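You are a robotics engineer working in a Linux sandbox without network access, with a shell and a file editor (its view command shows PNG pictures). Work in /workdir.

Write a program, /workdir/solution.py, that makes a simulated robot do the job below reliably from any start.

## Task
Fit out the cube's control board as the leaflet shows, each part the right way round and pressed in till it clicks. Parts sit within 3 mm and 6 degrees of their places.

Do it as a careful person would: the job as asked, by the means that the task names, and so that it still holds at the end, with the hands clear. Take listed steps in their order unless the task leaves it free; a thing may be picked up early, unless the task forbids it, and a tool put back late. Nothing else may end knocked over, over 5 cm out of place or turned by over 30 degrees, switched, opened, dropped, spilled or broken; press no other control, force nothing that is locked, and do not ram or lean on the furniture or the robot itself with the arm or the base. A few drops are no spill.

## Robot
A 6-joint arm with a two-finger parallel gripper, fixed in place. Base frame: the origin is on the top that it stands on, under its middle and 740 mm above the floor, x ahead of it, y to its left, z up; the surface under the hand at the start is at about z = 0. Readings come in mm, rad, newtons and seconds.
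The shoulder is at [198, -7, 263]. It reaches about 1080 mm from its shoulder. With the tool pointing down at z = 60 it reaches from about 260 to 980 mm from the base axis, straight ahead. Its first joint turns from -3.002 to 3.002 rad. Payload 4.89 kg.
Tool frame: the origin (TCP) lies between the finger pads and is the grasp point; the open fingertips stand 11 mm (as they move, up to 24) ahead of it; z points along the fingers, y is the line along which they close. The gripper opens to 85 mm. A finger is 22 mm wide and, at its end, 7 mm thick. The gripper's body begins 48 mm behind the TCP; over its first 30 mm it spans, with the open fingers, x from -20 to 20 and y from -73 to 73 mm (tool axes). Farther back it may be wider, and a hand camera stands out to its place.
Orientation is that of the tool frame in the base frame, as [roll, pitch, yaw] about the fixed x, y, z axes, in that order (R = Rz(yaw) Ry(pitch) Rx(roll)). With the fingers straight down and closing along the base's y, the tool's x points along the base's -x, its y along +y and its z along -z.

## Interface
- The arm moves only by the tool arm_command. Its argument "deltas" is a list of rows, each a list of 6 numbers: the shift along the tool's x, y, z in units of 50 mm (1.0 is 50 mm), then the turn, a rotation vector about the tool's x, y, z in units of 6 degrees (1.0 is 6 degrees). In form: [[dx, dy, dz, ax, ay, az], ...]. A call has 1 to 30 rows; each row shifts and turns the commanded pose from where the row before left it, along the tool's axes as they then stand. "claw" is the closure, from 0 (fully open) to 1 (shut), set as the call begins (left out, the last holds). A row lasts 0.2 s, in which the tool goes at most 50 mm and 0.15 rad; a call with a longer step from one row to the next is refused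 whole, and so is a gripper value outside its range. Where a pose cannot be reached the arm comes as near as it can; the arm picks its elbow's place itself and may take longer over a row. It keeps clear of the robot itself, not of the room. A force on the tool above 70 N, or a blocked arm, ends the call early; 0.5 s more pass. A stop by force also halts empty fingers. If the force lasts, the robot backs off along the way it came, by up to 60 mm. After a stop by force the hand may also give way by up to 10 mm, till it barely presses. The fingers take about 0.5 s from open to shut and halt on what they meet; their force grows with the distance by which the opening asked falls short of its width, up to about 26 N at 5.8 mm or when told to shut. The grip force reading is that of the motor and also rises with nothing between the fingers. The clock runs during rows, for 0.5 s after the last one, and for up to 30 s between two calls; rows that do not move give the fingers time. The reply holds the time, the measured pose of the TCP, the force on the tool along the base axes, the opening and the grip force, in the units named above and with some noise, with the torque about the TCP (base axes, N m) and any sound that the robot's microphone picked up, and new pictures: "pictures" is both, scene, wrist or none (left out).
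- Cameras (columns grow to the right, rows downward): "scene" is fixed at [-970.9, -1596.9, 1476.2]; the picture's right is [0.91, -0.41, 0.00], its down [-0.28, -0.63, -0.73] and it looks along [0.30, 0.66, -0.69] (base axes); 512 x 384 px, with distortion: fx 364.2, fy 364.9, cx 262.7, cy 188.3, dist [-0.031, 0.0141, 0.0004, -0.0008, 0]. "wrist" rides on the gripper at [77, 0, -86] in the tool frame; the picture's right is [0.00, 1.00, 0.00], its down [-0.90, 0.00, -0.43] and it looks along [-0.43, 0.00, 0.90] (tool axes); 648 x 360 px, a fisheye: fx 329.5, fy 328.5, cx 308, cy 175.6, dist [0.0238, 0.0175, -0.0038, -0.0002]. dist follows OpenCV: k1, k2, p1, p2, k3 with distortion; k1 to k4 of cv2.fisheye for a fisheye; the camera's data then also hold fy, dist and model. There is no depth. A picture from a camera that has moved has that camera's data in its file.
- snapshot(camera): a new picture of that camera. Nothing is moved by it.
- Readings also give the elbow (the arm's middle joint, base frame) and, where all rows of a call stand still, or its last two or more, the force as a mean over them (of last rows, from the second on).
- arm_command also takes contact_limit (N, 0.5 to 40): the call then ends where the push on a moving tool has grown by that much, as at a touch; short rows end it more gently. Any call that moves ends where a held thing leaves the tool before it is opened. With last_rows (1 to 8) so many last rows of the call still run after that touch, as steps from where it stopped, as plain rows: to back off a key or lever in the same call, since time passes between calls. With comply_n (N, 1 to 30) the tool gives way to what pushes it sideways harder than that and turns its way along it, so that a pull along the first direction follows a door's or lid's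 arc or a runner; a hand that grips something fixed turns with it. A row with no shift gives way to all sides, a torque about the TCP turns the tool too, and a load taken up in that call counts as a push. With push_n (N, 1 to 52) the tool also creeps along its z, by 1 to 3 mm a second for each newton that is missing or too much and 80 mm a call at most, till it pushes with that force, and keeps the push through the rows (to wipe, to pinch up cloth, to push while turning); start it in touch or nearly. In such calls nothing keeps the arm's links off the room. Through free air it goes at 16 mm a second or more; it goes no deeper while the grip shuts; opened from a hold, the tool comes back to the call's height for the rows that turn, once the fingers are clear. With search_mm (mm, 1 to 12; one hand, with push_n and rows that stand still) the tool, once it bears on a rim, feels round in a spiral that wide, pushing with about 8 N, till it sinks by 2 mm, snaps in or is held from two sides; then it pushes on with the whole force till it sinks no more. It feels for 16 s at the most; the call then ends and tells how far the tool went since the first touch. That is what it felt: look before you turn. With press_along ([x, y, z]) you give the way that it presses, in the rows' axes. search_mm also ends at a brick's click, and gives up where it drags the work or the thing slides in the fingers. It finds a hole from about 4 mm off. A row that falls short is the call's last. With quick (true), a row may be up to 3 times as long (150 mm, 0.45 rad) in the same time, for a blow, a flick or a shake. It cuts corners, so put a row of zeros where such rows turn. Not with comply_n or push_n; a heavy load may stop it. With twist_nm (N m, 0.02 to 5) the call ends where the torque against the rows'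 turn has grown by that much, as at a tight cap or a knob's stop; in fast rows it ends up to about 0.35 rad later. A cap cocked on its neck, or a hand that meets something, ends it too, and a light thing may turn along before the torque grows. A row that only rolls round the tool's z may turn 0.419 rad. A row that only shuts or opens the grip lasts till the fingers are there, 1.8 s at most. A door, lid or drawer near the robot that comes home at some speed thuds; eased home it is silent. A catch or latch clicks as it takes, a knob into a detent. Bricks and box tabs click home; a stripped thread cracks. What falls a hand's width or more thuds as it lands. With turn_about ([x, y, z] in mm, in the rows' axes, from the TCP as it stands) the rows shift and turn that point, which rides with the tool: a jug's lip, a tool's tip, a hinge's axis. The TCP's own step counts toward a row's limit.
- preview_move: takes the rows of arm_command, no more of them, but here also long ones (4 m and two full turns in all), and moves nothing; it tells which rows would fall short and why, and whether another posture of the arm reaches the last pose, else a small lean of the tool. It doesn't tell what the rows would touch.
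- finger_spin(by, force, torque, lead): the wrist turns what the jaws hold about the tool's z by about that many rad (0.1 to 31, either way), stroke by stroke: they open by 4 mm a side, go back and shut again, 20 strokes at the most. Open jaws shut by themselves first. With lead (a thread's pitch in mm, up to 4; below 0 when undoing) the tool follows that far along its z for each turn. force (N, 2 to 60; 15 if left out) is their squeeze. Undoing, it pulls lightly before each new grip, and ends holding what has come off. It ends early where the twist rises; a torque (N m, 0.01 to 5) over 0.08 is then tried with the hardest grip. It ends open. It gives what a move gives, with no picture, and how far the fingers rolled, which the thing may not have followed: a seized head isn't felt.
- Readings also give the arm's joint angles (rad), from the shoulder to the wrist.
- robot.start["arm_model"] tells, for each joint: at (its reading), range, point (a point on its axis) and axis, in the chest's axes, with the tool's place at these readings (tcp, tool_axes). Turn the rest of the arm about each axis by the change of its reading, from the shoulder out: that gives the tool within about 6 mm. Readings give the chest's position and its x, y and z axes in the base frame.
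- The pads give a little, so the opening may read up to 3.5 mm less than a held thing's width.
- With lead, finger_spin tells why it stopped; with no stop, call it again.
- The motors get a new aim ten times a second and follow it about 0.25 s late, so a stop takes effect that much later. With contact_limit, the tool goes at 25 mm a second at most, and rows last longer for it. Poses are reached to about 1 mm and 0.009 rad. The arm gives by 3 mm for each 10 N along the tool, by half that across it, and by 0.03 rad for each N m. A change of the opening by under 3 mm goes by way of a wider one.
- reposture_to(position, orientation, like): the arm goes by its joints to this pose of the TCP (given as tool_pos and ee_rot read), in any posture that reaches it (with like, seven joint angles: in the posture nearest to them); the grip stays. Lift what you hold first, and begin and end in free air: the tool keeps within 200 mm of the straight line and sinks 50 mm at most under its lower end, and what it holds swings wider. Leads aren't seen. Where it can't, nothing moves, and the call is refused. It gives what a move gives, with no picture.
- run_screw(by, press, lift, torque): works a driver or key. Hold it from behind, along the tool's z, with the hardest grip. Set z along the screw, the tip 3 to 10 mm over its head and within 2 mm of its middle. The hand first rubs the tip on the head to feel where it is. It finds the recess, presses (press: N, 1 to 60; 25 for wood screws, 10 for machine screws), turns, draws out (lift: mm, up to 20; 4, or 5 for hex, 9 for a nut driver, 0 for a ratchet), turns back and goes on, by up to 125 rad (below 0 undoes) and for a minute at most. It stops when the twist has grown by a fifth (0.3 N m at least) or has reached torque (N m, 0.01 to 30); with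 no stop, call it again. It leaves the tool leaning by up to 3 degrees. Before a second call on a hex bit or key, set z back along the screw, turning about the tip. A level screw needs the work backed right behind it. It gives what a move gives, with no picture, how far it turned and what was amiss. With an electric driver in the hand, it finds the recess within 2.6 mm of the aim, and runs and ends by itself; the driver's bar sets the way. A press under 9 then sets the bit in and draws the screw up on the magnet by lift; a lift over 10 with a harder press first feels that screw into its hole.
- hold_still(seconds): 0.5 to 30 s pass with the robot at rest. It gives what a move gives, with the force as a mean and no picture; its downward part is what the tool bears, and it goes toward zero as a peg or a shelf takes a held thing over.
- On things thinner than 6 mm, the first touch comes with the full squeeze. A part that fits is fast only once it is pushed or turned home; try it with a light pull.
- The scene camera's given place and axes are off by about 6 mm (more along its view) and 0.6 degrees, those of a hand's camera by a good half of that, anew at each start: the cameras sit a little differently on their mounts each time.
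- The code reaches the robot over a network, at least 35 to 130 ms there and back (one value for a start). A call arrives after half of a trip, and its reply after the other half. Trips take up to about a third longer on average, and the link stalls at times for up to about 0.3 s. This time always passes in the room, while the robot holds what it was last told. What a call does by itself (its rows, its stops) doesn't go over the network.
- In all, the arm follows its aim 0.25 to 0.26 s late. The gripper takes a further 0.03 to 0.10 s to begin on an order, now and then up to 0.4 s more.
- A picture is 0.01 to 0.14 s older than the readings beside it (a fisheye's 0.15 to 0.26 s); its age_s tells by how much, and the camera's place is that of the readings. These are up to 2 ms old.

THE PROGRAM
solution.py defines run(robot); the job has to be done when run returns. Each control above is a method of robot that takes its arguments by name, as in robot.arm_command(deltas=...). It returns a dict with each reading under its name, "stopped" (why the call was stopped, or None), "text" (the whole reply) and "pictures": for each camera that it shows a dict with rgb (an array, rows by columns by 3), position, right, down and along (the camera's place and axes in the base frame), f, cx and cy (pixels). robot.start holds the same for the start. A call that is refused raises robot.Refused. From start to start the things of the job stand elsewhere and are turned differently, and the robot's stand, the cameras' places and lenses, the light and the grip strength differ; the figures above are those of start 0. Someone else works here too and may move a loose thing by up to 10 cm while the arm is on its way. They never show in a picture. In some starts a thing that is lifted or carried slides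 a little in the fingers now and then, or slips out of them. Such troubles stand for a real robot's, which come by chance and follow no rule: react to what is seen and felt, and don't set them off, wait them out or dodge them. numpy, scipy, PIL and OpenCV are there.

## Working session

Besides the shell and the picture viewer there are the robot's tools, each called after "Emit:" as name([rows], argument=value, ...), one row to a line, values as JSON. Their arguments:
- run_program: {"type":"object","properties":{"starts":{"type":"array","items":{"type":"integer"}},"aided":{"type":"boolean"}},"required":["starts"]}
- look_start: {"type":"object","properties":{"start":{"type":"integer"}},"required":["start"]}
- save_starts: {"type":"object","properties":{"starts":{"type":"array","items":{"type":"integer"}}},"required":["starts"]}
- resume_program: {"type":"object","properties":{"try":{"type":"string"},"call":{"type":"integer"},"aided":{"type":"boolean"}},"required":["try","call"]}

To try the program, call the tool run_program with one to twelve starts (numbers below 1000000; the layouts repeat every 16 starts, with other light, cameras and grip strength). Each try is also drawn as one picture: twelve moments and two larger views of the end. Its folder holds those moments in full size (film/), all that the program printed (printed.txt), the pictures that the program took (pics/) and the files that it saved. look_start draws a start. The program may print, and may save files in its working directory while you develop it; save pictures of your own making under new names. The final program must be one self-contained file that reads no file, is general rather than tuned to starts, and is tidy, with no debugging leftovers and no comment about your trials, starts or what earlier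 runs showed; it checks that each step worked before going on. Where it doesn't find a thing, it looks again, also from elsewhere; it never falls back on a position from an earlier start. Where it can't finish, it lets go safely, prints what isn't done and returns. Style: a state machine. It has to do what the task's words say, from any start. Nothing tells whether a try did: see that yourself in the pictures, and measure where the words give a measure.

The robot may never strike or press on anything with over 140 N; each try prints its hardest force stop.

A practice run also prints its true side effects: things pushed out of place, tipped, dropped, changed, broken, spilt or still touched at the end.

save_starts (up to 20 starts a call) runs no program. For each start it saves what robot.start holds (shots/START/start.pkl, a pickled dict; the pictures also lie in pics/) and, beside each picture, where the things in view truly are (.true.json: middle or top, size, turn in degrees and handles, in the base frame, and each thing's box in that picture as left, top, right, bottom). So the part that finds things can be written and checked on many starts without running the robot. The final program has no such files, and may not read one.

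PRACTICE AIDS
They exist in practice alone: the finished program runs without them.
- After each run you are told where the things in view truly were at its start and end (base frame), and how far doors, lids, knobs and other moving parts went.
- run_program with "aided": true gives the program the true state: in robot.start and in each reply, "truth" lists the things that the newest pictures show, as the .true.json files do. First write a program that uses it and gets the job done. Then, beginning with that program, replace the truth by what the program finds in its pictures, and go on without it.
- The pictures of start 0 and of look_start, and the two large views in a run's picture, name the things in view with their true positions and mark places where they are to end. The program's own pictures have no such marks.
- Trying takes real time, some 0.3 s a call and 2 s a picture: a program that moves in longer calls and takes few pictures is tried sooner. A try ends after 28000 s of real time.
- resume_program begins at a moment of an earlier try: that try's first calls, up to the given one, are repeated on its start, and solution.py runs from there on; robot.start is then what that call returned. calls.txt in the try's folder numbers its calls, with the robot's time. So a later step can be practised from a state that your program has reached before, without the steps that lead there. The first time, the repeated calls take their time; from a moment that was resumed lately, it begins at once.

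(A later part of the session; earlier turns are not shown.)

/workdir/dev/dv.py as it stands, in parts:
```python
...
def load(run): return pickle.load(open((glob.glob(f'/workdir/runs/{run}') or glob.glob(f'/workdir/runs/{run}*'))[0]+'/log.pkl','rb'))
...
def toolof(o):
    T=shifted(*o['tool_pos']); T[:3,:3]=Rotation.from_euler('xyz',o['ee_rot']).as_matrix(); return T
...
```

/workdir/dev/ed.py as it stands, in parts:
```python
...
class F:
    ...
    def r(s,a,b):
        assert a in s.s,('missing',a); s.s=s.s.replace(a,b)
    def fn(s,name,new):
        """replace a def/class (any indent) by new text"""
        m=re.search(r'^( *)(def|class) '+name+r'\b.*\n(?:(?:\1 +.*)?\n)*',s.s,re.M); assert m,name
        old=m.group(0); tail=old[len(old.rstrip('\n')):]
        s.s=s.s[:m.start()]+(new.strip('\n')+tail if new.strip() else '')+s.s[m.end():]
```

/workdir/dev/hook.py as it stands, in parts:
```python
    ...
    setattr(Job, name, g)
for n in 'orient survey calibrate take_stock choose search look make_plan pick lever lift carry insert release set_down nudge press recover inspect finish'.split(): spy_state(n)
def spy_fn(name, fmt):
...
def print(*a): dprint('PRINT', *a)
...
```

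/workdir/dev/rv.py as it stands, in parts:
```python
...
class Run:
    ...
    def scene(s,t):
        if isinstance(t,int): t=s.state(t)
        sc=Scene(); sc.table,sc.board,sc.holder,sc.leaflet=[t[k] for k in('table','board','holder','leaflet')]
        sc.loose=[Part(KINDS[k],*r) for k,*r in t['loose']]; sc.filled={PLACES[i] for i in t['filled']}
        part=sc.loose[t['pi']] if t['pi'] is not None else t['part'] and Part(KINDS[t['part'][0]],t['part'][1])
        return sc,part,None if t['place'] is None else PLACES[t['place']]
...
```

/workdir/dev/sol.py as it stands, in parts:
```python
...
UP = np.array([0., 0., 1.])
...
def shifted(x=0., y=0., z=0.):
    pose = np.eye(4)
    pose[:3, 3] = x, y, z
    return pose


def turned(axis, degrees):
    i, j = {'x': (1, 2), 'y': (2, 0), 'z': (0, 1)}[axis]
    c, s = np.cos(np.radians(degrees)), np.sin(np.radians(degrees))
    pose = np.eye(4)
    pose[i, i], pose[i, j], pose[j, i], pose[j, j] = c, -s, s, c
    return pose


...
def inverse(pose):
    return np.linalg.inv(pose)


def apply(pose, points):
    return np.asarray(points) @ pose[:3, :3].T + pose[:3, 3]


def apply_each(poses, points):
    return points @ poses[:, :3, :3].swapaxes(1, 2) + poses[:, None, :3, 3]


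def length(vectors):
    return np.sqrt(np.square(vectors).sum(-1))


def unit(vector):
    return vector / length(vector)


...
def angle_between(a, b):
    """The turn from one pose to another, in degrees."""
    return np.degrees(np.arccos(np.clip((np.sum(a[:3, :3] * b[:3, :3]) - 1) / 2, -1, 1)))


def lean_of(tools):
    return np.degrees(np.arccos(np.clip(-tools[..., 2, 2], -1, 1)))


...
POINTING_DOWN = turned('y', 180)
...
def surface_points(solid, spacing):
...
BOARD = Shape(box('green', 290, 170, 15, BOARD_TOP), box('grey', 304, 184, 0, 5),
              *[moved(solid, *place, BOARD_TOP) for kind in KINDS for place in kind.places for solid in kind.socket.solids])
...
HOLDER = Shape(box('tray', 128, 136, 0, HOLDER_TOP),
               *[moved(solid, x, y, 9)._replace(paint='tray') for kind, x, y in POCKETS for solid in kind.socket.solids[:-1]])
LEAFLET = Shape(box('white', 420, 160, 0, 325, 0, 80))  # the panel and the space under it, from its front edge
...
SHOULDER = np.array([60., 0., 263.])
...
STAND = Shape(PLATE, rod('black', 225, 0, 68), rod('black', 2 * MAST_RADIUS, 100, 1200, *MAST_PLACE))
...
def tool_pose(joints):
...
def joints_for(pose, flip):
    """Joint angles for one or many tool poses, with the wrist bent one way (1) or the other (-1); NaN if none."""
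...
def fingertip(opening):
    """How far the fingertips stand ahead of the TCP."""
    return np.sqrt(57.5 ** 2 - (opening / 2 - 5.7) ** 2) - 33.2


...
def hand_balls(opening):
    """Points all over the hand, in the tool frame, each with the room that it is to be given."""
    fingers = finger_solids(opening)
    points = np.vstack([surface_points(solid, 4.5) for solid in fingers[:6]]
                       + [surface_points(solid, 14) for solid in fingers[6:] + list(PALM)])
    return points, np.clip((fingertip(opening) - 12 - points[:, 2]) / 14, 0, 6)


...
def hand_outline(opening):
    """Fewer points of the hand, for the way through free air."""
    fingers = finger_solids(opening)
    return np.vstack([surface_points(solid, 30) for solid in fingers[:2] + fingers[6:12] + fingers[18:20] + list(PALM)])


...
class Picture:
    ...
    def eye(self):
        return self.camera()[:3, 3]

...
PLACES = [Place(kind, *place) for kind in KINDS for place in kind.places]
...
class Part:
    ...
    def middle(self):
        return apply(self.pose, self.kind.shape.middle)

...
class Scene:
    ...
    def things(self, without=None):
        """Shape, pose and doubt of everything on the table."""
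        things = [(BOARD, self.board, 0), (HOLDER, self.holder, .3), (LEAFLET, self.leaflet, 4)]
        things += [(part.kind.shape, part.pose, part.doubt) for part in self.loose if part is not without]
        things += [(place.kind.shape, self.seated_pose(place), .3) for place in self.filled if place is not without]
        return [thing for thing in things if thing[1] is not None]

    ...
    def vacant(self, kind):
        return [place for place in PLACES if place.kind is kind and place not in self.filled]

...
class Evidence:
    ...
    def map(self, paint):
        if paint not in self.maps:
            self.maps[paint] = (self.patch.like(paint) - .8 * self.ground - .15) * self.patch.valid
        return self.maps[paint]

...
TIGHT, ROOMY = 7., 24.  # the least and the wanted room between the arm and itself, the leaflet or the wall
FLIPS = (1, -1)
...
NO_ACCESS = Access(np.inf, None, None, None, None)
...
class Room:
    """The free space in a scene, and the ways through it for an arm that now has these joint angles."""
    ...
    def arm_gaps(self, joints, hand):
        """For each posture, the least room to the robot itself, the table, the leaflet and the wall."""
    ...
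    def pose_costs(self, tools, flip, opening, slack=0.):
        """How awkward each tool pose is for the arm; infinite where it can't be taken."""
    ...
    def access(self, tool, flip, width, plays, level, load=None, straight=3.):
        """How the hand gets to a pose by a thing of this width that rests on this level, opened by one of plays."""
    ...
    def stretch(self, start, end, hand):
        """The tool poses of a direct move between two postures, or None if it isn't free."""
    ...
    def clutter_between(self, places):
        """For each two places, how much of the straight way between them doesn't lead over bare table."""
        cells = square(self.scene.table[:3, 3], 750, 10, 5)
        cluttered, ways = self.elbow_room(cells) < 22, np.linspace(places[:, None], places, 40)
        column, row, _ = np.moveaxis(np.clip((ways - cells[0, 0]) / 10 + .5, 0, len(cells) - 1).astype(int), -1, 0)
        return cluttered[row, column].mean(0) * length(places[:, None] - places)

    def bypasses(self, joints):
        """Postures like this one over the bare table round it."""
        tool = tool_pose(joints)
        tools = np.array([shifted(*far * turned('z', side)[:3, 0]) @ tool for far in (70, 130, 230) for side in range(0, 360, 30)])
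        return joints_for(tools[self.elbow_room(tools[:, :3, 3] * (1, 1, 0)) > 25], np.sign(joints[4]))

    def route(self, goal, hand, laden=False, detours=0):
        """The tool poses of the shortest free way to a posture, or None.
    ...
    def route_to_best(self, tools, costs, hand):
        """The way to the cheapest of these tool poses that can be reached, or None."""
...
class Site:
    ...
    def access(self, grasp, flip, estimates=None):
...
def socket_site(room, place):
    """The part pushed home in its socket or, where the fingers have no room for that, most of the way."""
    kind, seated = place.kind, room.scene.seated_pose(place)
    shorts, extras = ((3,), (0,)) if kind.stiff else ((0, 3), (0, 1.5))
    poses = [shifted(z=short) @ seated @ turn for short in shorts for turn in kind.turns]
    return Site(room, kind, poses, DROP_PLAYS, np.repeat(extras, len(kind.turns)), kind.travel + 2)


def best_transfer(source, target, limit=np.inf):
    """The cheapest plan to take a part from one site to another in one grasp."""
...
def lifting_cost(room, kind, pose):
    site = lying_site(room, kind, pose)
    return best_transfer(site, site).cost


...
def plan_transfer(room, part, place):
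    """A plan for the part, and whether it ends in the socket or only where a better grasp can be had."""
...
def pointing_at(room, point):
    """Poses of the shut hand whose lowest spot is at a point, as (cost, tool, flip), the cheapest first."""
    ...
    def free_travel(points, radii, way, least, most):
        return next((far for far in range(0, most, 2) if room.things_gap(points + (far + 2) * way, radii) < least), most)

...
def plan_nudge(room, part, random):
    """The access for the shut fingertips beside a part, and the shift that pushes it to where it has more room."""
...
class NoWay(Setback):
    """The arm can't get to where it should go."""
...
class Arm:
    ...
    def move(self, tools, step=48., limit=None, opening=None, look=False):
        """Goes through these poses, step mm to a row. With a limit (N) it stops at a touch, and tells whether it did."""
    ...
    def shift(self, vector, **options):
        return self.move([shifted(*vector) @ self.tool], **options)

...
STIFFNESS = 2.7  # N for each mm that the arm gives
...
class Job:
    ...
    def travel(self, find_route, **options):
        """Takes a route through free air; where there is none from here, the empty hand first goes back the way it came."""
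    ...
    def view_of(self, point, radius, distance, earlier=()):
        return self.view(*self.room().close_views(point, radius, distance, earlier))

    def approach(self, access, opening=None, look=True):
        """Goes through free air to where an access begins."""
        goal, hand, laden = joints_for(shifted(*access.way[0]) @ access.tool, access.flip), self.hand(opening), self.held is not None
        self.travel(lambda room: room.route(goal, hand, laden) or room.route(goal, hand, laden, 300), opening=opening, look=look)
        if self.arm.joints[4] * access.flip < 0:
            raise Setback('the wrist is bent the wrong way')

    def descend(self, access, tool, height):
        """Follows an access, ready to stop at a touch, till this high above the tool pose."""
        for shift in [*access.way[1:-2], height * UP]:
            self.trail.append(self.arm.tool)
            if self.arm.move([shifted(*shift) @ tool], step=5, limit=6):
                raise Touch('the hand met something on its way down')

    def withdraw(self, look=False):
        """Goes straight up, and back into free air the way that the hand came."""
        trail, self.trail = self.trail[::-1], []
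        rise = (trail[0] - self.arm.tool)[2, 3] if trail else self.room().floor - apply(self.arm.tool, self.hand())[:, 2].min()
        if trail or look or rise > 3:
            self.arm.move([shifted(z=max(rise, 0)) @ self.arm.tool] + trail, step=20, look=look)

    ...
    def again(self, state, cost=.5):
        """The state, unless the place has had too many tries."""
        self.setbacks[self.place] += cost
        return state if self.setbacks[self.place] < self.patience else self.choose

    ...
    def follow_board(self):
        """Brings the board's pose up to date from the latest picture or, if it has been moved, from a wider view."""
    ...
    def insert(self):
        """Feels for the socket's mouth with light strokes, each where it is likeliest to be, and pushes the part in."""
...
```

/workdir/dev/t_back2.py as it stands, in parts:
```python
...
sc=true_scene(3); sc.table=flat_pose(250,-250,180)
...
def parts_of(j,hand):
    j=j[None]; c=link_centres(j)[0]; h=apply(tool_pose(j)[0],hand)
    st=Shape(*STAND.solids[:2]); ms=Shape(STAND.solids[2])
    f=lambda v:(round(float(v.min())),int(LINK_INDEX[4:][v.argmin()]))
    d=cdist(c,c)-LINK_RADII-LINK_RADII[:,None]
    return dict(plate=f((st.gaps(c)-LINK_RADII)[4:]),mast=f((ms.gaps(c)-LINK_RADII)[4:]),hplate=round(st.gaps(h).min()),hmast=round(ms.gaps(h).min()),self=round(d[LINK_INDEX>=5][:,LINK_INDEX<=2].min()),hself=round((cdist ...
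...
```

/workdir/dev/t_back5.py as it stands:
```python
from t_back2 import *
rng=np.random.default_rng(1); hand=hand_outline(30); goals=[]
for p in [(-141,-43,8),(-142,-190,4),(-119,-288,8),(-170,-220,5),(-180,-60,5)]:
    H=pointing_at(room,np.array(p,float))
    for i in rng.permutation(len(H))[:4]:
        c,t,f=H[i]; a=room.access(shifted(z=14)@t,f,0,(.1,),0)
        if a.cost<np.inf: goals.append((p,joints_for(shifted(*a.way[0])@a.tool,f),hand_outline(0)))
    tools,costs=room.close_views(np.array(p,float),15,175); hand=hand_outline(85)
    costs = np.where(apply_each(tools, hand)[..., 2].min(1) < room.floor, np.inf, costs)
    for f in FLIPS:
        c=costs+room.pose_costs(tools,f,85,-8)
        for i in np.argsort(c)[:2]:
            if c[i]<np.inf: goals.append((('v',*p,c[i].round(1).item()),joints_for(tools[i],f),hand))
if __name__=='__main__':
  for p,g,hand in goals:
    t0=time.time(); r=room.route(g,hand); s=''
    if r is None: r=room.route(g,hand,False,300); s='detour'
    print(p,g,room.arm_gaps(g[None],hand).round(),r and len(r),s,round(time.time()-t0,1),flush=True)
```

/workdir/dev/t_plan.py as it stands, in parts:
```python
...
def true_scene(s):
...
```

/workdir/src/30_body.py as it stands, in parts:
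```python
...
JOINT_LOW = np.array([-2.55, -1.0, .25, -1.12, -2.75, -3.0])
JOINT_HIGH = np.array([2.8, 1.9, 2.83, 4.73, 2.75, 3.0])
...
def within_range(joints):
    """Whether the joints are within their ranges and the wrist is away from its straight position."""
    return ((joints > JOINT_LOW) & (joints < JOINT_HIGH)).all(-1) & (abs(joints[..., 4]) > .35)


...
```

```bash
kill -- -$(cat /tmp/bash_jobs.1000/2bc5897d4e37/pid); cd /workdir/dev && python - <<'E'
import sys
sys.path.insert(0,'/workdir/dev')
from ed import F
with F('30') as f:
    f.fn('within_range', '''def within_range(joints):
    """Whether the joints are within their ranges, the wrist isn't straight and the upper arm is on the near side of the mast."""
    base, shoulder, _, _, second, _ = np.moveaxis(joints, -1, 0)
    return ((joints > JOINT_LOW) & (joints < JOINT_HIGH)).all(-1) & (abs(second) > .35) & ((base < 2) | (shoulder > .1))
''')
E
sed -n '/def within_range/,/def posture_for/p' ../src/30_body.py; cat ed.py; timeout 500 python t_back5.py
```

```text
def within_range(joints):
    """Whether the joints are within their ranges, the wrist isn't straight and the upper arm is on the near side of the mast."""
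    base, shoulder, _, _, second, _ = np.moveaxis(joints, -1, 0)
    return ((joints > JOINT_LOW) & (joints < JOINT_HIGH)).all(-1) & (abs(second) > .35) & ((base < 2) | (shoulder > .1))


def posture_for(pose):
import re
class F:
    def __init__(s,n):
        import glob; s.p=n if '/' in n else glob.glob(f'/workdir/src/{n}*')[0]; s.s=open(s.p).read()
    def __enter__(s): return s
    def __exit__(s,*a):
        if a[0] is None: open(s.p,'w').write(s.s)
    def r(s,a,b):
        assert a in s.s,('missing',a); s.s=s.s.replace(a,b)
    def fn(s,name,new):
        """replace a def/class (any indent) by new text"""
        m=re.search(r'^( *)(def|class) '+name+r'\b.*\n(?:(?:\1 +.*)?\n)*',s.s,re.M); assert m,name
        old=m.group(0); tail=old[len(old.rstrip('\n')):]
        s.s=s.s[:m.start()]+(new.strip('\n')+tail if new.strip() else '')+s.s[m.end():]
(-141, -43, 8) [ 2.49  0.41  2.25  1.62  1.46 -0.2 ] [10.] 43  0.0
(-141, -43, 8) [ 2.51  0.74  2.14 -1.04 -1.46  1.42] [15.] 108  0.1
('v', -141, -43, 8, 5.5) [1.89 0.2  2.41 1.59 1.29 0.69] [26.] 47  0.0
('v', -141, -43, 8, 5.5) [1.83 0.15 2.45 1.57 1.34 0.31] [26.] 43  0.0
('v', -141, -43, 8, 3.5) [ 2.25  0.34  2.38 -0.69 -1.35 -0.92] [26.] 79  0.1
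('v', -141, -43, 8, 3.6) [ 2.28  0.32  2.4  -0.7  -1.35 -1.24] [26.] 76  0.1
('v', -142, -190, 4, 8.1) [2.16 0.12 2.65 1.8  1.07 1.19] [21.] 54  0.0
('v', -142, -190, 4, 6.1) [ 2.38  0.51  2.33 -0.82 -1.08 -0.89] [26.] 80  0.1
('v', -142, -190, 4, 6.9) [ 2.32  0.56  2.33 -0.8  -1.12 -0.6 ] [26.] 82  0.1
('v', -119, -288, 8, 4.5) [-1.81  0.18  2.34  2.1   2.15  0.41] [26.] 28  0.0
('v', -119, -288, 8, 5.0) [-1.77  0.23  2.31  2.11  2.14  0.8 ] [26.] 30  0.0
('v', -119, -288, 8, 6.5) [-1.71  0.5   2.01 -0.51 -2.26 -0.36] [26.] 63  0.1
('v', -119, -288, 8, 7.3) [-1.67  0.53  2.03 -0.5  -2.26 -0.65] [26.] 61  0.1
('v', -170, -220, 5, 10.1) [-1.81  0.38  2.33  1.97  2.4   0.27] [18.] 29  0.0
('v', -170, -220, 5, 11.9) [-1.7   0.72  2.73  3.66  2.6  -2.87] [16.] 47  0.0
('v', -170, -220, 5, 6.8) [ 2.28  0.78  2.34 -0.93 -0.97 -2.21] [26.] 85  0.1
('v', -170, -220, 5, 7.0) [ 2.31  0.82  2.28 -0.95 -0.94 -1.84] [26.] 82  0.1
(-180, -60, 5) [ 2.61  0.77  2.04 -1.1  -1.4  -0.08] [20.] 91  0.1
(-180, -60, 5) [2.06 0.15 2.52 1.95 1.23 0.36] [26.] 46  0.0
('v', -180, -60, 5, 5.5) [2.02 0.24 2.38 1.62 1.19 0.76] [26.] 49  0.0
('v', -180, -60, 5, 5.5) [1.97 0.19 2.42 1.6  1.23 0.38] [26.] 45  0.0
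('v', -180, -60, 5, 3.8) [ 2.35  0.41  2.29 -0.69 -1.33 -0.13] [26.] 84  0.1
('v', -180, -60, 5, 4.3) [ 2.18  0.64  2.24 -0.86 -1.2  -1.78] [26.] 80  0.1
```

```bash
cd /workdir/dev && cat > t_back6.py <<'E'
from t_back2 import *
rng=np.random.default_rng(1)
for part in sc.loose:
    if part.middle[0]>-100: continue
    room=Room(sc,q,part); place=sc.vacant(part.kind)[0]; t0=time.time()
    plan,final=plan_transfer(room,part,place); print(part.kind.name,part.middle.round(),'plan',round(plan.cost,1),final,round(time.time()-t0))
    A=[]
    if plan.cost<np.inf: A.append((plan.pick,None))
    t0=time.time(); a,push=plan_nudge(room,part,rng); print('  nudge',a.cost,push,round(time.time()-t0),push is not None and lifting_cost(room,part.kind,shifted(*push)@part.pose))
    if a.cost<np.inf: A.append((a,push))
    for a,_ in A:
        g=joints_for(shifted(*a.way[0])@a.tool,a.flip); h=hand_outline(a.opening); t0=time.time(); r=room.route(g,h)
        print('   ',joints_for(a.tool,a.flip),lean_of(a.tool).round(),a.way[0].round(),g,room.arm_gaps(g[None],h),r and len(r),round(time.time()-t0,1))
    for c,t,f in pointing_at(room,part.middle)[:6]:
        print('      ',round(c,1),t[:3,2],joints_for(t,f),joints_for(shifted(z=52)@t,f),room.access(t,f,0,(.1,),0).cost)
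E
timeout 550 python t_back6.py
```

```text
fuse [-142. -190.    2.] plan inf True 0
  nudge 16.420391775961782 [  9.72 -55.15   0.  ] 220 inf
    [-2.46  0.94  1.87 -0.9  -2.15 -2.29] 45.0 [ -7. -44.  52.] [-2.39  0.88  1.77 -1.1  -2.11 -2.22] [9.05] None 0.1
       7.4 [-0.    0.71 -0.71] [-2.39  0.96  1.83 -0.96 -2.11 -2.22] [-2.39  0.84  1.86 -1.04 -2.11 -2.22] inf
       7.5 [ 0.    0.71 -0.71] [-2.39  0.96  1.83 -0.96 -2.11  0.92] [-2.39  0.84  1.86 -1.04 -2.11  0.92] inf
       8.2 [ 0.    0.71 -0.71] [-2.4   0.95  1.84 -0.95 -2.12 -0.13] [-2.4   0.83  1.87 -1.04 -2.12 -0.13] inf
       8.4 [-0.    0.71 -0.71] [-2.38  0.95  1.85 -0.95 -2.11 -2.74] [-2.38  0.83  1.88 -1.04 -2.11 -2.74] inf
       8.4 [ 0.    0.71 -0.71] [-2.38  0.95  1.85 -0.95 -2.11  0.4 ] [-2.38  0.83  1.88 -1.04 -2.11  0.4 ] inf
knob [-119. -288.    8.] plan 6.6 True 6
  nudge 11.123942580252391 [-58.26 -21.21   0.  ] 12 7.268824589609989
    [-2.05  0.95  1.74 -0.89 -2.24 -0.91] 45.0 [ 0.  0. 52.] [-2.05  0.84  1.77 -0.98 -2.24 -0.91] [19.54] None 0.2
    [-1.99  0.88  1.85 -0.75 -2.29 -1.86] 45.0 [ 0.  0. 52.] [-1.99  0.76  1.87 -0.85 -2.29 -1.86] [9.5] None 0.1
       3.5 [-0.5   0.5  -0.71] [-2.02  0.89  1.84 -0.74 -2.3  -1.37] [-2.02  0.77  1.86 -0.83 -2.3  -1.37] inf
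       3.5 [-0.5   0.5  -0.71] [-2.03  0.89  1.82 -0.75 -2.3  -0.86] [-2.03  0.78  1.84 -0.84 -2.3  -0.86] 10.426923686208815
       3.5 [-0.5   0.5  -0.71] [-2.03  0.89  1.82 -0.74 -2.3  -1.9 ] [-2.03  0.78  1.84 -0.84 -2.3  -1.9 ] inf
       3.6 [-0.5   0.5  -0.71] [-2.02  0.89  1.84 -0.74 -2.3  -0.33] [-2.02  0.77  1.86 -0.83 -2.3  -0.33] inf
       3.6 [-0.5   0.5  -0.71] [-2.03  0.9   1.8  -0.75 -2.3  -2.43] [-2.03  0.79  1.82 -0.84 -2.3  -2.43] 8.325833530733872
       3.8 [-0.5   0.5  -0.71] [-2.01  0.89  1.85 -0.73 -2.3   0.21] [-2.01  0.77  1.87 -0.83 -2.3   0.21] 9.260679002340472
knob [-141.  -43.    8.] plan 14.0 True 39
  nudge 17.105788035712443 [-53.69  31.     0.  ] 5 3.200434973473003
    [2.36 0.58 2.42 1.96 1.43 0.08] 60.0 [-33.  31.  52.] [2.37 0.45 2.31 1.71 1.43 0.08] [26.] 45 0.0
    [2.48 0.54 2.42 1.91 1.47 0.32] 60.0 [-37.  26.  52.] [2.48 0.42 2.3  1.67 1.46 0.33] [10.59] 47 0.0
       2.8 [ 0.61 -0.61 -0.5 ] [ 2.49  0.57  2.37  1.9   1.45 -1.76] [ 2.49  0.4   2.37  1.73  1.45 -1.76] inf
       2.8 [ 0.61 -0.61 -0.5 ] [ 2.48  0.56  2.38  1.9   1.46 -0.2 ] [ 2.48  0.39  2.38  1.73  1.46 -0.2 ] 8.11793143143047
       2.9 [ 0.61 -0.61 -0.5 ] [ 2.48  0.56  2.38  1.9   1.47 -2.3 ] [ 2.48  0.39  2.38  1.73  1.47 -2.3 ] inf
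       3.0 [ 0.61 -0.61 -0.5 ] [2.48 0.56 2.38 1.9  1.47 0.85] [2.48 0.39 2.38 1.73 1.47 0.85] 7.771505268321747
       3.1 [ 0.61 -0.61 -0.5 ] [2.49 0.57 2.37 1.9  1.45 1.38] [2.49 0.4  2.37 1.73 1.45 1.38] inf
       3.5 [ 0.61 -0.61 -0.5 ] [2.48 0.56 2.38 1.9  1.46 2.94] [2.48 0.39 2.38 1.73 1.46 2.94] inf
```

```bash
cd /workdir/dev && cat > t_back7.py <<'E'
from t_back2 import *
JOINT_HIGH[0]=2.93
def table(p,op,offs=(0,)):
    print(p,op)
    for lean in (30,38,45,52,60,66):
        line=''
        for az in range(90,345,15):
            best=(-99,'')
            T=np.array([turned('z',az)@turned('y',lean)@turned('z',r)@POINTING_DOWN for r in range(0,360,15)])
            for o in offs:
                C=apply_each(T,np.array([(x,y+o,fingertip(op)) for x in(-11,11) for y in((-7.5,7.5) if not op else (-3.7,3.7))])); low=C[np.arange(len(T)),C[...,2].argmin(1)]
                TT=T.copy(); TT[:,:3,3]=np.array(p)-low; h=hand_outline(op); TT=TT[apply_each(TT,h)[...,2].min(1)>0]
                for f in FLIPS:
                    g=np.full(len(TT),99.)
                    for dz in (0,25):
                        J=joints_for(shifted(z=dz)@TT,f); ok=within_range(J); g[~ok]=-99
                        if ok.any(): g[ok]=np.minimum(g[ok],room.arm_gaps(J[ok],h))
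                    if g.max(initial=-99)>best[0]: best=(g.max(),'AB'[f<0])
            line+='%4d%s'%best if best[0]>0 else '    .'
        print('%3d'%lean,line)
print('   ',''.join('%5d'%a for a in range(90,345,15)))
table((-142,-174,2),0); table((-128,-186,2),0);table((-142,-206,2),0); table((-142,-174,2),85,(-46,46)); table((-128,-186,2),85,(-46,46))
E
timeout 550 python t_back7.py
```

```text
       90  105  120  135  150  165  180  195  210  225  240  255  270  285  300  315  330
(-142, -174, 2) 0
 30     .    .    .    .    .    .    .    .    .    .    .    .    .    .    .    .    .
 38     .    .    .    .    .    .    .    .    .    .    .    .    .    .    .    .    .
 45     .    .   1B    .    .    .    .    .    .    .    .   3B   8B    .    .    .    .
 52     .    .   6B    .    .    .    .    .    .    .    .    .  10B   3B    .    .    .
 60     .    .    .    .    .    .    .    .    .    .    .    .    .    .    .    .    .
 66     .    .   4A    .    .    .    .    .    .    .    .    .    .    .    .    .    .
(-128, -186, 2) 0
 30     .    .    .    .    .    .    .    .    .    .    .    .    .    .    .    .    .
 38     .    .    .    .    .    .    .    .    .    .    .    .    .    .    .    .    .
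 45     .    .    .    .    .    .    .    .    .    .    .   5B   3B    .    .    .    .
 52     .    .   1B    .    .    .    .    .    .    .    .    .   3B    .    .    .    .
 60     .    .    .    .    .    .    .    .    .    .    .    .    .    .    .    .    .
 66     .    .    .    .    .    .    .    .    .    .    .    .    .    .    .    .    .
(-142, -206, 2) 0
 30     .    .    .    .    .    .    .    .    .    .    .    .    .    .    .    .    .
 38     .    .    .    .    .    .    .    .    .    .    .   7B   1B    .    .    .    .
 45     .    .    .    .    .    .    .    .    .    .    .    .  18B   9B    .    .    .
 52     .    .   2B    .    .    .    .    .    .    .    .    .    .  15B   8B    .    .
 60     .    .    .    .    .    .    .    .    .    .    .    .    .    .    .   2B    .
 66     .    .    .    .    .    .    .    .    .    .    .    .    .    .    .    .    .
(-142, -174, 2) 85
 30     .    .    .    .    .    .    .    .    .    .    .    .    .    .    .    .    .
 38    0B    .    .    .    .    .    .    .    .    .    .    .    .    .    .    .    .
 45    1B    .    .    .    .    .    .    .    .    .    .    .    .    .    .    .    .
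 52    1B   7B    .    .    .    .    .    .    .    .    .    .   3B    .    .    .    .
 60    1A    .    .    .    .    .    .    .    .    .    .    .    .    .    .    .    .
 66     .   4A    .    .    .    .    .    .    .    .    .    .    .    .    .    .    .
(-128, -186, 2) 85
 30     .    .    .    .    .    .    .    .    .    .    .    .    .    .    .    .    .
 38     .    .    .    .    .    .    .    .    .    .   1B    .    .    .    .    .    .
 45     .    .    .    .    .    .    .    .    .    .   7B   1B    .    .    .    .    .
 52     .    .    .    .    .    .    .    .    .    .    .    .   3B    .    .    .    .
 60     .    .    .    .    .    .    .    .    .    .    .    .    .   1B    .    .    .
 66     .   0A    .    .    .    .    .    .    .    .    .    .    .    .    .    .    .
```

```bash
cd /workdir/dev && python - <<'E'
import sys
sys.path.insert(0,'/workdir/dev')
from ed import F
with F('30') as f:
    f.r("[58] * 9,", "[58] * 3 + [50] * 4 + [58] * 2,")
    f.r("np.array([-85., -168.]), 30", "np.array([-85., -168.]), 28")
    f.r("JOINT_LOW = np.array([-2.55,", "JOINT_LOW = np.array([-2.6,")
E
sed -i 's/^table((-142,-174,2),0).*/table((-142,-174,2),0); table((-128,-186,2),0);table((-142,-230,2),0)/' t_back7.py; timeout 550 python t_back7.py
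```

```text
       90  105  120  135  150  165  180  195  210  225  240  255  270  285  300  315  330
(-142, -174, 2) 0
 30     .    .    .    .    .    .    .    .    .    .    .    .    .    .    .    .    .
 38     .    .    .    .    .    .    .    .    .    .    .   3B    .    .    .    .    .
 45     .    .   8B    .    .    .    .    .    .    .    .   6B   8B   0B    .    .    .
 52     .    .   6B   2B    .    .    .    .    .    .    .    .  10B   3B    .    .    .
 60     .    .   6A    .    .    .    .    .    .    .    .    .    .    .    .    .    .
 66     .    .   6A    .    .    .    .    .    .    .    .    .    .    .    .    .    .
(-128, -186, 2) 0
 30     .    .    .    .    .    .    .    .    .    .    .    .    .    .    .    .    .
 38     .    .    .    .    .    .    .    .    .    .    .   5B    .    .    .    .    .
 45     .    .    .    .    .    .    .    .    .    .    .   6B   3B    .    .    .    .
 52     .    .   1B   0B    .    .    .    .    .    .    .    .   3B    .    .    .    .
 60     .    .   1A    .    .    .    .    .    .    .    .    .    .    .    .    .    .
 66     .    .   4A    .    .    .    .    .    .    .    .    .    .    .    .    .    .
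(-142, -230, 2) 0
 30     .    .    .    .    .    .    .    .    .    .    .    .    .    .    .    .    .
 38     .    .    .    .    .    .    .    .    .    .   7B  20B   7B    .    .    .    .
 45     .    .    .    .    .    .    .    .    .    .    .    .  26B  18B   7B    .    .
 52     .    .    .    .    .    .    .    .    .    .    .    .    .  20B  26B  14B   3B
 60     .    .    .    .    .    .    .    .    .    .    .    .    .    .    .   7B   1B
 66     .    .    .    .    .    .    .    .    .    .    .    .    .    .    .    .    .
```

```bash
cd /workdir/dev && python - <<'E'
import sys
sys.path.insert(0,'/workdir/dev')
from ed import F
with F('60') as f:
    f.r("""        self.things = [thing for""", """        self.hub = (SHOULDER + 480 * unit((apply(scene.table, (0, -100, 0)) - SHOULDER) * (1, 1, 0))) * (1, 1, 0)
        self.things = [thing for""")
    f.fn('stopovers', '''    def open_posture(self, flip, roll, swing=0.):
        """A posture high over the open table, where the wrist can bend over."""
        base = joints_for(shifted(*self.hub) @ POINTING_DOWN, 1)[0]
        return np.array([base + swing, 0, 1.9, 1.9 - np.pi / 2, .5 * flip, roll])

    def stopovers(self, start, goal):
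        """Postures to go by: above both ends, nearer to the open table, and high over it."""
        for joints in (start, goal):
            tool, flip = tool_pose(joints), np.sign(joints[4])
            for share, rise in ((0, 20), (0, 70), (0, 150), (0, 290), (.3, 15), (.4, 110), (1, 50), (1, 260)):
                pose = shifted(*share * (self.hub - tool[:3, 3]) * (1, 1, 0) + rise * UP) @ tool
                yield joints_for(pose, flip)
                yield np.r_[joints_for(shifted(*pose[:3, 3]) @ POINTING_DOWN, flip)[:5], joints[5]]
            for swing in (0, -.4, .4):
                yield self.open_posture(flip, (start[5] + goal[5]) / 2, swing)

    def way_out(self, joints, hand):
        """Postures that lead by short steps from a cramped one toward the open table, with as much room as can be had."""
        random, aim = np.random.default_rng(0), self.open_posture(np.sign(joints[4]), joints[5])
        for _ in range(30):
            steps = np.vstack([joints, random.normal(joints, .05, (200, 6))])
            heights = apply_each(tool_pose(steps), hand)[..., 2].min(1) - self.floor
            gaps = np.minimum(self.arm_gaps(steps, hand), ROOMY + np.minimum(heights, 0))
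            joints = steps[np.argmax(np.where(within_range(steps), gaps - 80 * length(steps - aim), -np.inf))]
            yield joints
''')
    f.fn('route', '''    def route(self, goal, hand, laden=False, cramped=False):
        """The tool poses of the shortest free way to a posture, or None. A load is kept over bare table where that can be."""
        stops = [*self.stopovers(self.joints, goal), *(self.bypasses(goal) if laden else ())]
        stops = np.array([joints for joints in stops if within_range(joints)] + [goal])
        stops = stops[(self.arm_gaps(stops, hand) > ROOMY - 6) & (apply_each(tool_pose(stops), hand)[..., 2].min(1) > self.floor - 3)]
        nodes = np.vstack([self.joints, goal, stops, *(step for end in (self.joints, goal) if cramped for step in self.way_out(end, hand))])
        places, ways = tool_pose(nodes)[:, :3, 3], {}
        efforts = cdist(nodes, nodes, 'cityblock') + cdist(places, places) / 300 + .1 + (self.clutter_between(places) / 30 if laden else 0)
        queue = [(0, 0, 0, 0)]
        while queue and 1 not in ways:
            _, spent, node, before = heapq.heappop(queue)
            tools = None if node in ways else self.stretch(nodes[before], nodes[node], hand)
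            if tools:
                ways[node] = ways[before] + tools[1:] if node else []
                for other in set(range(len(nodes))) - set(ways):
                    total = spent + efforts[node, other]
                    heapq.heappush(queue, (total + min(efforts[other] + efforts[1]), total, other, node))
        return ways.get(1) if cramped or 1 in ways else self.route(goal, hand, laden, True)
''')
with F('90') as f:
    f.r("room.route(goal, hand, laden) or room.route(goal, hand, laden, 300)", "room.route(goal, hand, laden)")
E
cat > t_back5.py <<'E'
from t_back2 import *
rng=np.random.default_rng(1); goals=[(0,np.array([-2.39,0.88,1.77,-1.1,-2.11,-2.22]),hand_outline(0))]
for p in [(-142,-176,2),(-119,-288,8),(-170,-220,5),(-142,-240,2),(-200,-280,2),(-60,-300,2)]:
    H=pointing_at(room,np.array(p,float)); n=0
    for i in rng.permutation(len(H)):
        c,t,f=H[i]; a=room.access(shifted(z=18*(p[2]==8))@t,f,0,(.1,),0)
        if a.cost<np.inf and n<3: n+=1; goals.append((p,joints_for(shifted(*a.way[0])@a.tool,f),hand_outline(0)))
for p,g,hand in goals:
    t0=time.time(); r=room.route(g,hand); s=''
    if r: J=joints_for(np.array(r[-25:]),np.sign(g[4])); s=room.arm_gaps(J,hand).round().astype(int)[::2]
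    else: W=np.array(list(room.way_out(g,hand))); s=W[-1],room.arm_gaps(W,hand).round().astype(int)[::3],parts_of(W[-1],hand)
    print(p,g,room.arm_gaps(g[None],hand).round(),r and len(r),s,round(time.time()-t0,1),flush=True)
E
timeout 550 python t_back5.py
```

```text
0 [-2.39  0.88  1.77 -1.1  -2.11 -2.22] [12.] None (array([-0.94, -0.01,  1.9 ,  0.3 , -0.5 , -2.23]), array([16, 12, 16, 11, 26, 26, 26, 26, 26, 26]), {'plate': (91, 1), 'mast': (133, 4), 'hplate': 450, 'hmast': 534, 'self': 259, 'hself': 179, 'table': (166, 1)}) 6.1
(-119, -288, 8) [-1.72  0.61  2.18 -0.1  -2.6  -0.29] [17.] 65 [26 26 26 26 26 26 26 26 26 26 26 24 17] 0.1
(-119, -288, 8) [-1.73  0.6   2.18 -0.1  -2.6  -1.35] [23.] 59 [26 26 26 26 26 26 26 26 26 26 26 26 23] 0.1
(-119, -288, 8) [-1.73  0.6   2.18 -0.1  -2.6   1.79] [23.] 79 [26 26 26 26 26 26 26 26 26 26 26 26 23] 0.1
(-170, -220, 5) [-2.12  0.88  1.92 -0.73 -2.57  2.29] [12.] 92 [26 26 26 26 26 26 26 26 21 14 11 14 12] 2.5
(-200, -280, 2) [-2.11  0.83  1.7  -0.85 -2.33 -2.02] [9.] 72 [26 26 26 26 26 26 21 15  9 11 11  9  9] 3.3
(-200, -280, 2) [-2.1   0.96  1.71 -0.88 -2.57  2.31] [23.] None (array([-1.03,  0.08,  1.86,  0.17, -0.56,  2.28]), array([24, 20, 24, 24, 11, 26, 26, 26, 26, 26]), {'plate': (91, 1), 'mast': (125, 4), 'hplate': 425, 'hmast': 529, 'self': 254, 'hself': 177, 'table': (166, 1)}) 6.9
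(-200, -280, 2) [-2.1   0.83  1.73 -0.83 -2.32  0.09] [9.] 78 [26 26 26 26 26 26 26 18  8  8 10  8  9] 2.7
(-60, -300, 2) [-1.83  0.6   2.7   3.56  2.32  0.69] [8.] 47 [26 26 26 26 26 26 26 26 26 26 21 14  8] 0.0
(-60, -300, 2) [-1.82  0.53  2.2  -0.18 -2.33 -0.34] [12.] 64 [26 26 26 26 26 26 26 26 26 26 26 26 12] 0.1
(-60, -300, 2) [-1.82  0.53  2.18 -0.19 -2.33  0.17] [11.] 68 [26 26 26 26 26 26 26 26 26 26 26 24 11] 0.1
```

```bash
cd /workdir/runs/039_start3011 && python - <<'E'
import json,glob,re,numpy as np
for f in sorted(glob.glob('pics/*wrist.json')):
    n=int(re.findall(r'\d+',f)[0]); d=json.load(open(f))
    if 470<n<640: print(n,np.round(d['position']).astype(int),np.round(d['along'],2),end=' | ')
E
sed -n 500,560p calls.txt | awk '{printf "%s:%s%s ", $1,$2,($4=="arm_command"?"":$4)}'
```

```text
475 [ 502 -176  169] [ 0.21 -0.37 -0.91] | 476 [ 540 -120  105] [ 0.04 -0.87 -0.49] | 487 [ 500 -177  169] [ 0.22 -0.37 -0.9 ] | 488 [ 546 -121  106] [-0.   -0.87 -0.5 ] | 500 [624 -60 160] [ 0.21 -0.37 -0.9 ] | 501 [ 629 -204  160] [ 0.21  0.37 -0.9 ] | 507 [ 225 -295  162] [-0.43  0.   -0.9 ] | 513 [551 -68 163] [-0.22 -0.38 -0.9 ] | 514 [ 567 -136  177] [-0.27 -0.03 -0.96] | 520 [ 449 -241  178] [-0.27 -0.01 -0.96] | 526 [ 606 -391  164] [-0.43  0.01 -0.9 ] | 527 [ 548 -341  178] [-0.14 -0.23 -0.96] | 532 [ 403 -241  178] [-0.27  0.   -0.96] | 538 [444 -42 165] [-0.4  -0.15 -0.9 ] | 539 [388 -19 177] [-0.1  -0.25 -0.96] | 544 [ 358 -239  179] [-0.27 -0.01 -0.96] | 550 [410 -49 190] [-0.4  -0.15 -0.9 ] | 551 [283 -38 181] [ 0.08 -0.16 -0.98] | 559 [295  62 186] [-0.24 -0.42 -0.87] | 562 [286  40 140] [-0.25 -0.6  -0.76] | 573 [581  -6 154] [-0.08 -0.42 -0.9 ] | 576 [ 564 -138  185] [-0.01  0.49 -0.87] | 584 [ 392 -155  115] [-0.   -0.84 -0.55] | 588 [ 392 -155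  114] [-0.   -0.83 -0.55] | 595 [409 -50 189] [-0.4  -0.15 -0.9 ] | 597 [ 198 -152  179] [ 0.43  0.31 -0.85] | 598 [281 -39 181] [ 0.09 -0.17 -0.98] | 610 [ 550 -176  153] [ 0.07  0.42 -0.9 ] | 611 [522 -16 153] [ 0.22 -0.37 -0.9 ] | 612 [ 566 -135  186] [ 0.01  0.49 -0.87] | 620 [ 346 -156  115] [ 0.01 -0.83 -0.55] | 624 [ 345 -156  114] [ 0.01 -0.83 -0.55] | 631 [252  66 184] [-0.41 -0.37 -0.83] | 632 [ 241 -104  190] [-0.34  0.45 -0.82] | 500:1699.2 501:1700.4 502:1701.8 503:1705.3 504:1714.0 505:1720.1 506:1725.9 507:1730.0 508:1732.8 509:1733.6 510:1734.8 511:1736.2 512:1741.1 513:1743.7 514:1747.2 515:1748.4 516:1749.8 517:1751.7 518:1759.5 519:1765.7 520:1769.7 521:1773.3 522:1775.8 523:1776.6 524:1777.7 525:1779.1 526:1786.0 527:1787.6 528:1789.8 529:1793.4 530:1794.5 531:1796.1 532:1799.7 533:1800.7 534:1802.6 535:1804.9 536:1805.8 537:1809.3 538:1815.3 539:1822.3 540:1824.1 541:1830.7 542:1834.5 543:1836.8 544:1837.6 545:1838.8 546:1840.1 547:1846.9 548:1848.1 549:1850.5 550:1854.0 551:1855.2 552:1856.5 553:1858.7 554:1864.3 555:1870.7 556:1874.6 557:1877.2 558:1878.0 559:1879.1 560:1880.5 
```

```bash
cd /workdir/dev && cat > t_close.py <<'E'
from rv import *
rows=[]
for d in sorted(glob.glob('/workdir/runs/03[45]_start*')):
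    L=pickle.load(open(d+'/log.pkl','rb'))
    for a,b,c,e in zip(L,L[1:],L[2:],L[3:]):
        if c['args'].get('claw')==1 and a['args'].get('contact_limit')==2 and len(c['args']['deltas'])==2:
            rows.append((lean_of(toolof(c)),a['grip_width'],a['ft_force'][2],b['ft_force'][2],b['tool_pos'][2]-a['tool_pos'][2],c.get('mean force',c['ft_force'])[2],c['ft_force'][2],c['tool_pos'][2]-b['tool_pos'][2],c['grip_width'],e['grip_width']))
r=np.array(rows); r=r[r[:,5].argsort()]; print(len(r)); print(r[::8]); print(r[-6:])
E
python t_close.py; sed -n 490,503p ../runs/039_start3011/calls.txt | awk '{printf "%s:%s ", $1,$2}'
```

```text
87
[[50.19 32.1   0.3   0.2   0.4  -0.31  0.    0.5  19.2  19.2 ]
 [55.   32.8   1.1   0.    0.6  -0.11  0.2   0.1  19.2  19.2 ]
 [35.3  32.1   0.5  -0.4   0.8  -0.01 -0.3  -0.1  19.5  19.5 ]
 [35.07 31.9   0.7  -0.2   1.3   0.11  0.1  -0.1  19.1  19.1 ]
 [49.85 33.1   0.6   0.1   0.9   0.16 -0.2  -0.3  19.2  19.2 ]
 [45.21 32.4  -0.3   0.3   0.    0.25  0.6   0.7  19.3  19.3 ]
 [50.08 32.4   0.   -0.1   0.    0.82  0.3   0.8  19.   19.  ]
 [35.24 32.3   0.1   0.5   0.    0.99  0.9   0.8  19.   19.  ]
 [55.   32.5   0.3   0.2   0.    1.34  2.3   1.1  19.   19.  ]
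 [55.18 32.8   0.    0.5   0.    1.65  2.1   0.5  19.4  19.4 ]
 [35.01 32.6   0.4   0.6   0.    2.04  2.3   0.5  19.2  19.2 ]]
[[34.89 32.7  -0.3  -0.4   0.    2.04  1.8   0.7  19.2  19.2 ]
 [34.89 32.8   0.2   0.5   0.    2.1   3.    1.1  19.3  19.3 ]
 [39.99 54.2   0.9   0.    1.2   2.45  3.    0.7  40.   40.  ]
 [40.34 54.4  -0.1   0.3   0.    2.84  3.3   2.   40.1  40.1 ]
 [ 0.24 32.    0.1   0.    0.1   3.62  0.9   1.   19.2  19.2 ]
 [29.79 31.8   0.1   0.6   0.    4.14  1.7   1.1  18.3  18.3 ]]
490:1672.6 491:1676.1 492:1678.0 493:1679.0 494:1680.2 495:1683.5 496:1690.6 497:1694.3 498:1696.8 499:1697.6 500:1699.2 501:1700.4 502:1701.8 503:1705.3 
```

```bash
cd /workdir/dev && python - <<'E'
import sys
sys.path.insert(0,'/workdir/dev')
from ed import F
with F('60') as f:
    f.fn('way_out', '''    def way_out(self, joints, hand):
        """Postures that lead by short steps from a cramped one toward the open table, with as much room as can be had."""
        random, aim = np.random.default_rng(0), self.open_posture(np.sign(joints[4]), joints[5])
        for haste in range(30, 130, 3):
            steps = np.vstack([joints, random.normal(joints, .05, (200, 6))])
            heights = apply_each(tool_pose(steps), hand)[..., 2].min(1) - self.floor
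            gaps = np.minimum(self.arm_gaps(steps, hand), ROOMY + np.minimum(heights, 0))
            usable = within_range(steps) & (gaps >= min(self.tight, gaps[0])) & (heights >= min(heights[0], 0))
            steps = steps[usable][np.argsort((haste * length(steps - aim) - gaps)[usable])]
            joints = next((step for step in steps if self.stretch(joints, step, hand)), joints)
            yield joints
''')
with F('90') as f:
    f.r("""            arm.shift(UP * (max(arm.force[2], 0) / STIFFNESS + .4))
""", """            arm.shift(UP * (max(arm.force[2], 0) / STIFFNESS + max(1.2 - lean_of(tool) / 35, .4)))  # the tips advance as they close
""")
E
timeout 550 python t_back5.py
```

```text
0 [-2.39  0.88  1.77 -1.1  -2.11 -2.22] [12.] 86 [26 26 23 15 10  9 10 13 18 25 17 12 12] 4.9
(-119, -288, 8) [-1.72  0.61  2.18 -0.1  -2.6  -0.29] [17.] 65 [26 26 26 26 26 26 26 26 26 26 26 24 17] 0.1
(-119, -288, 8) [-1.73  0.6   2.18 -0.1  -2.6  -1.35] [23.] 59 [26 26 26 26 26 26 26 26 26 26 26 26 23] 0.1
(-119, -288, 8) [-1.73  0.6   2.18 -0.1  -2.6   1.79] [23.] 79 [26 26 26 26 26 26 26 26 26 26 26 26 23] 0.1
(-170, -220, 5) [-2.12  0.88  1.92 -0.73 -2.57  2.29] [12.] 94 [26 26 26 26 26 26 22 12  9 11 13 17 12] 3.3
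(-200, -280, 2) [-2.11  0.83  1.7  -0.85 -2.33 -2.02] [9.] 74 [26 26 26 26 25 20 11  9 12 15 22 19  9] 3.9
(-200, -280, 2) [-2.1   0.96  1.71 -0.88 -2.57  2.31] [23.] 95 [26 26 26 26 25 24 12 10 16 21 26 26 23] 4.2
(-200, -280, 2) [-2.1   0.83  1.73 -0.83 -2.32  0.09] [9.] 77 [26 26 26 26 22 12 11 10 10 12 10  8  9] 4.5
(-60, -300, 2) [-1.83  0.6   2.7   3.56  2.32  0.69] [8.] 47 [26 26 26 26 26 26 26 26 26 26 21 14  8] 0.0
(-60, -300, 2) [-1.82  0.53  2.2  -0.18 -2.33 -0.34] [12.] 64 [26 26 26 26 26 26 26 26 26 26 26 26 12] 0.1
(-60, -300, 2) [-1.82  0.53  2.18 -0.19 -2.33  0.17] [11.] 68 [26 26 26 26 26 26 26 26 26 26 26 24 11] 0.1
```

```bash
cd /workdir/dev && python - <<'E'
import sys
sys.path.insert(0,'/workdir/dev')
from ed import F
with F('10') as f:
    f.r("import contextlib\n", "import contextlib\nimport copy\n")
with F('60') as f:
    f.r("        return ways.get(1) if cramped or 1 in ways else self.route(goal, hand, laden, True)\n", "        return ways.get(1)\n")
    f.r("def route(self, goal, hand, laden=False, cramped=False):", "def route(self, goal, hand, cramped=False, laden=False):")
    f.r("def route_to_best(self, tools, costs, hand):", "def route_to_best(self, tools, costs, hand, cramped=False):")
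    f.r("self.route(joints[index], hand) if", "self.route(joints[index], hand, cramped) if")
with F('70') as f:
    f.r("""        if back > 4 and (far := free_travel(balls - (back + 2) * way, radii, way, 1, far + 4) - 4) > 3:
""", """        if back <= 4 or room.pose_costs(shifted(*-back * way) @ tool[None], flip, 0)[0] == np.inf:
            continue
        if (far := free_travel(balls - (back + 2) * way, radii, way, 1, far + 4) - 4) > 3:
""")
    f.s += '''

def plan_board_slide(room, place, far):
    """The access for the shut fingertips at the board's edge, and the shift that gives the hand room at a cramped socket."""
    def socket_cost(shift):
        scene = copy.copy(room.scene)
        scene.board, scene.loose = shifted(*shift) @ board, []
        socket = socket_site(Room(scene, room.joints), place)
        return best_transfer(socket, socket).cost

    board, base = room.scene.board, BOARD.solids[1]
    others = [(STAND, np.eye(4))] + [(shape, pose) for shape, pose, _ in room.scene.things() if shape in (HOLDER, LEAFLET)]
    for axis, side in itertools.product((0, 1), (1, -1)) if far > 5 and socket_cost(0 * UP) > 14 else ():
        way = side * board[:3, axis]
        rim = apply(board, surface_points(base, 10)) + far * way
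        if min(shape.gaps(apply(inverse(pose), rim)).min() for shape, pose in others) < 5 or socket_cost(far * way) > 14:
            continue
        for _, tool, flip in pointing_at(room, board[:3, 3] - (base.high[axis] + 17) * way + 2.5 * UP):
            access = room.access(tool, flip, 0, (.1,), 0) if abs(tool[:3, 2] @ way) < .15 else NO_ACCESS
            push = (far + BOARD.gaps(apply(inverse(board) @ tool, hand_balls(0)[0])).min()) * way
            if access.cost + room.pose_costs(shifted(*push) @ tool[None], flip, 0)[0] < np.inf:
                return access, push
    return NO_ACCESS, None
'''
with F('90') as f:
    f.fn('travel', '''    def travel(self, find_route, **options):
        """Takes a route through free air; where there is none from here, the empty hand first goes back the way it came."""
        def any_route():
            return find_route(self.room(), False) or find_route(self.room(), True)

        arm, route = self.arm, any_route()
        if route is None and self.last_route and self.held is None:
            reached = np.argmin([length((tool - arm.tool)[:3, 3]) + angle_between(tool, arm.tool) for tool in self.last_route])
            way_back, self.last_route = self.last_route[:max(reached, 1)][::-1], []
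            arm.move(way_back)
            route = any_route()
        if route is None:
            raise NoWay('there is no free way')
        self.last_route = [arm.tool] + route
        arm.move(route, **options)
''')
    f.r("lambda room: room.route_to_best(tools, costs, self.hand(opening))", "lambda room, cramped: room.route_to_best(tools, costs, self.hand(opening), cramped)")
    f.r("lambda room: room.route(goal, hand, laden)", "lambda room, cramped: room.route(goal, hand, cramped, laden)")
    f.r("""        self.to_socket, self.inspections, self.doubted = False, 0, []
""", """        self.to_socket, self.inspections, self.doubted = False, 0, []
        self.leeway = 38.  # how far the board may still be slid
""")
    f.r("""        self.part, self.close_ups = min(parts, key=drawback), []
        return self.look
""", """        self.part, self.close_ups = min(parts, key=drawback), []
        return self.make_room

    def make_room(self):
        \"\"\"Slides the board a little if the socket lies too near the robot's stand or the leaflet.\"\"\"
        arm, scene, before = self.arm, self.scene, self.scene.board
        access, push = plan_board_slide(Room(scene, arm.joints), self.place, self.leeway)
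        if access is NO_ACCESS:
            return self.look
        self.approach(access, 0)
        self.follow_board()
        if length((scene.board - before)[:3, 3]) < 4 and length((arm.tool - access.tool)[:3, 3] - access.way[0]) < 5:
            self.descend(access, access.tool, 0)
            arm.move([shifted(*push) @ access.tool], step=2.5, limit=20)
            slid = max(self.leeway - length((arm.tool - access.tool)[:3, 3] - push), 0)
            scene.board, self.leeway = shifted(*slid * unit(push)) @ scene.board, self.leeway - slid
            arm.move([access.tool], step=8)
            self.withdraw()
            self.view_of(scene.board[:3, 3], 100, 230)
            self.follow_board()
        return self.again(self.make_room, 2)
""")
E
sed -i 's/search look make_plan pick/search make_room look make_plan pick/' hook.py
cat > t_slide.py <<'E'
from t_plan import *
for s in map(int,sys.argv[1:]):
    sc=true_scene(s); q=joints_for(toolof(load(f'00[78]_start{s}')[0]),1); out=[]; t0=time.time()
    for place in PLACES:
        room=Room(sc,q); a,push=plan_board_slide(room,place,38); so=socket_site(room,place); out.append(round(best_transfer(so,so).cost,1))
        if a.cost<np.inf: print('  ',place.kind.name,a.cost,a.tool,a.flip,a.way,push); sc.board=shifted(*38*unit(push))@sc.board
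        sc.filled.add(place)
    print(s,np.array(out),round(time.time()-t0),flush=True)
E
timeout 550 python t_slide.py 3 0 1 2 4 5 6 7 8 9 10 11 12 13 14 15
```

```text
   display 2.916948876391399 [[  -0.5     0.87    0.    102.  ]
 [   0.75    0.43    0.5  -250.51]
 [   0.43    0.25   -0.87   29.94]
 [   0.      0.      0.      1.  ]] 1 [array([ 0.,  0., 52.]), array([0., 0., 3.]), array([0., 0., 0.])] [42.2 -0.  -0. ]
3 [1.3 1.9 1.  inf 0.6 1.2 1.2 1.2 0.7 0.7 0.7 0.6 0.6 0.6 0.5 0.6 0.8 0.8 0.8] 14
0 [1.  1.2 1.  1.8 0.6 1.2 1.2 1.2 0.7 0.7 0.7 0.6 0.6 0.6 0.5 0.6 0.8 0.8 0.8] 12
1 [1.  1.2 1.  1.8 0.6 1.2 1.2 1.2 0.7 0.7 0.7 0.6 0.6 0.6 0.5 0.6 0.8 0.8 0.8] 12
2 [1.  1.2 1.  1.8 0.6 1.2 1.2 1.2 0.7 0.7 0.7 0.6 0.6 0.6 0.5 0.6 0.8 0.8 0.8] 11
4 [1.  1.2 1.  1.8 0.6 1.2 1.2 1.2 0.7 0.7 0.7 0.6 0.6 0.6 0.5 0.6 0.8 0.8 0.8] 12
5 [1.  1.2 1.  1.8 0.6 1.2 1.2 1.2 0.7 0.7 0.7 0.6 0.6 0.6 0.5 0.6 0.8 0.8 0.8] 12
6 [1.  1.2 1.  1.8 0.6 1.2 1.2 1.2 0.7 0.7 0.7 0.6 0.6 0.6 0.5 0.6 0.8 0.8 0.8] 12
7 [1.  1.2 1.  1.8 0.6 1.2 1.2 1.2 0.7 0.7 0.7 0.6 0.6 0.6 0.5 0.6 0.8 0.8 0.8] 11
8 [1.  1.2 1.  1.8 0.9 1.2 1.2 1.2 0.7 0.7 0.7 0.6 0.6 0.6 0.5 0.6 0.8 0.8 0.8] 10
9 [1.  1.2 1.  1.8 0.6 1.2 1.2 1.2 0.7 0.7 0.7 0.6 0.6 0.6 0.5 0.6 0.9 0.8 0.8] 11
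10 [1.  1.2 1.  1.8 0.6 1.2 1.2 1.2 0.7 0.7 0.7 0.6 0.6 0.6 0.5 0.6 0.8 0.8 0.8] 11
11 [1.  1.2 1.  1.8 0.6 1.2 1.2 1.2 0.7 0.7 0.7 0.6 0.6 0.6 0.5 0.6 0.8 0.8 0.8] 11
12 [1.  1.2 1.  1.8 0.6 1.2 1.2 1.2 0.7 0.7 0.7 0.6 0.6 0.6 0.5 0.6 0.8 0.8 0.8] 11
13 [1.  1.2 1.  1.8 0.6 1.2 1.2 1.2 0.7 0.7 0.7 0.6 0.6 0.6 0.5 0.6 0.8 0.8 0.8] 11
14 [1.  1.2 1.  1.8 0.6 1.2 1.2 1.2 0.7 0.7 0.7 0.6 0.6 0.6 0.5 0.6 0.8 0.8 0.8] 10
15 [1.  1.2 1.  1.8 0.6 1.2 1.2 1.2 0.7 0.7 0.7 0.6 0.6 0.6 0.5 0.6 0.8 0.8 0.8] 10
```

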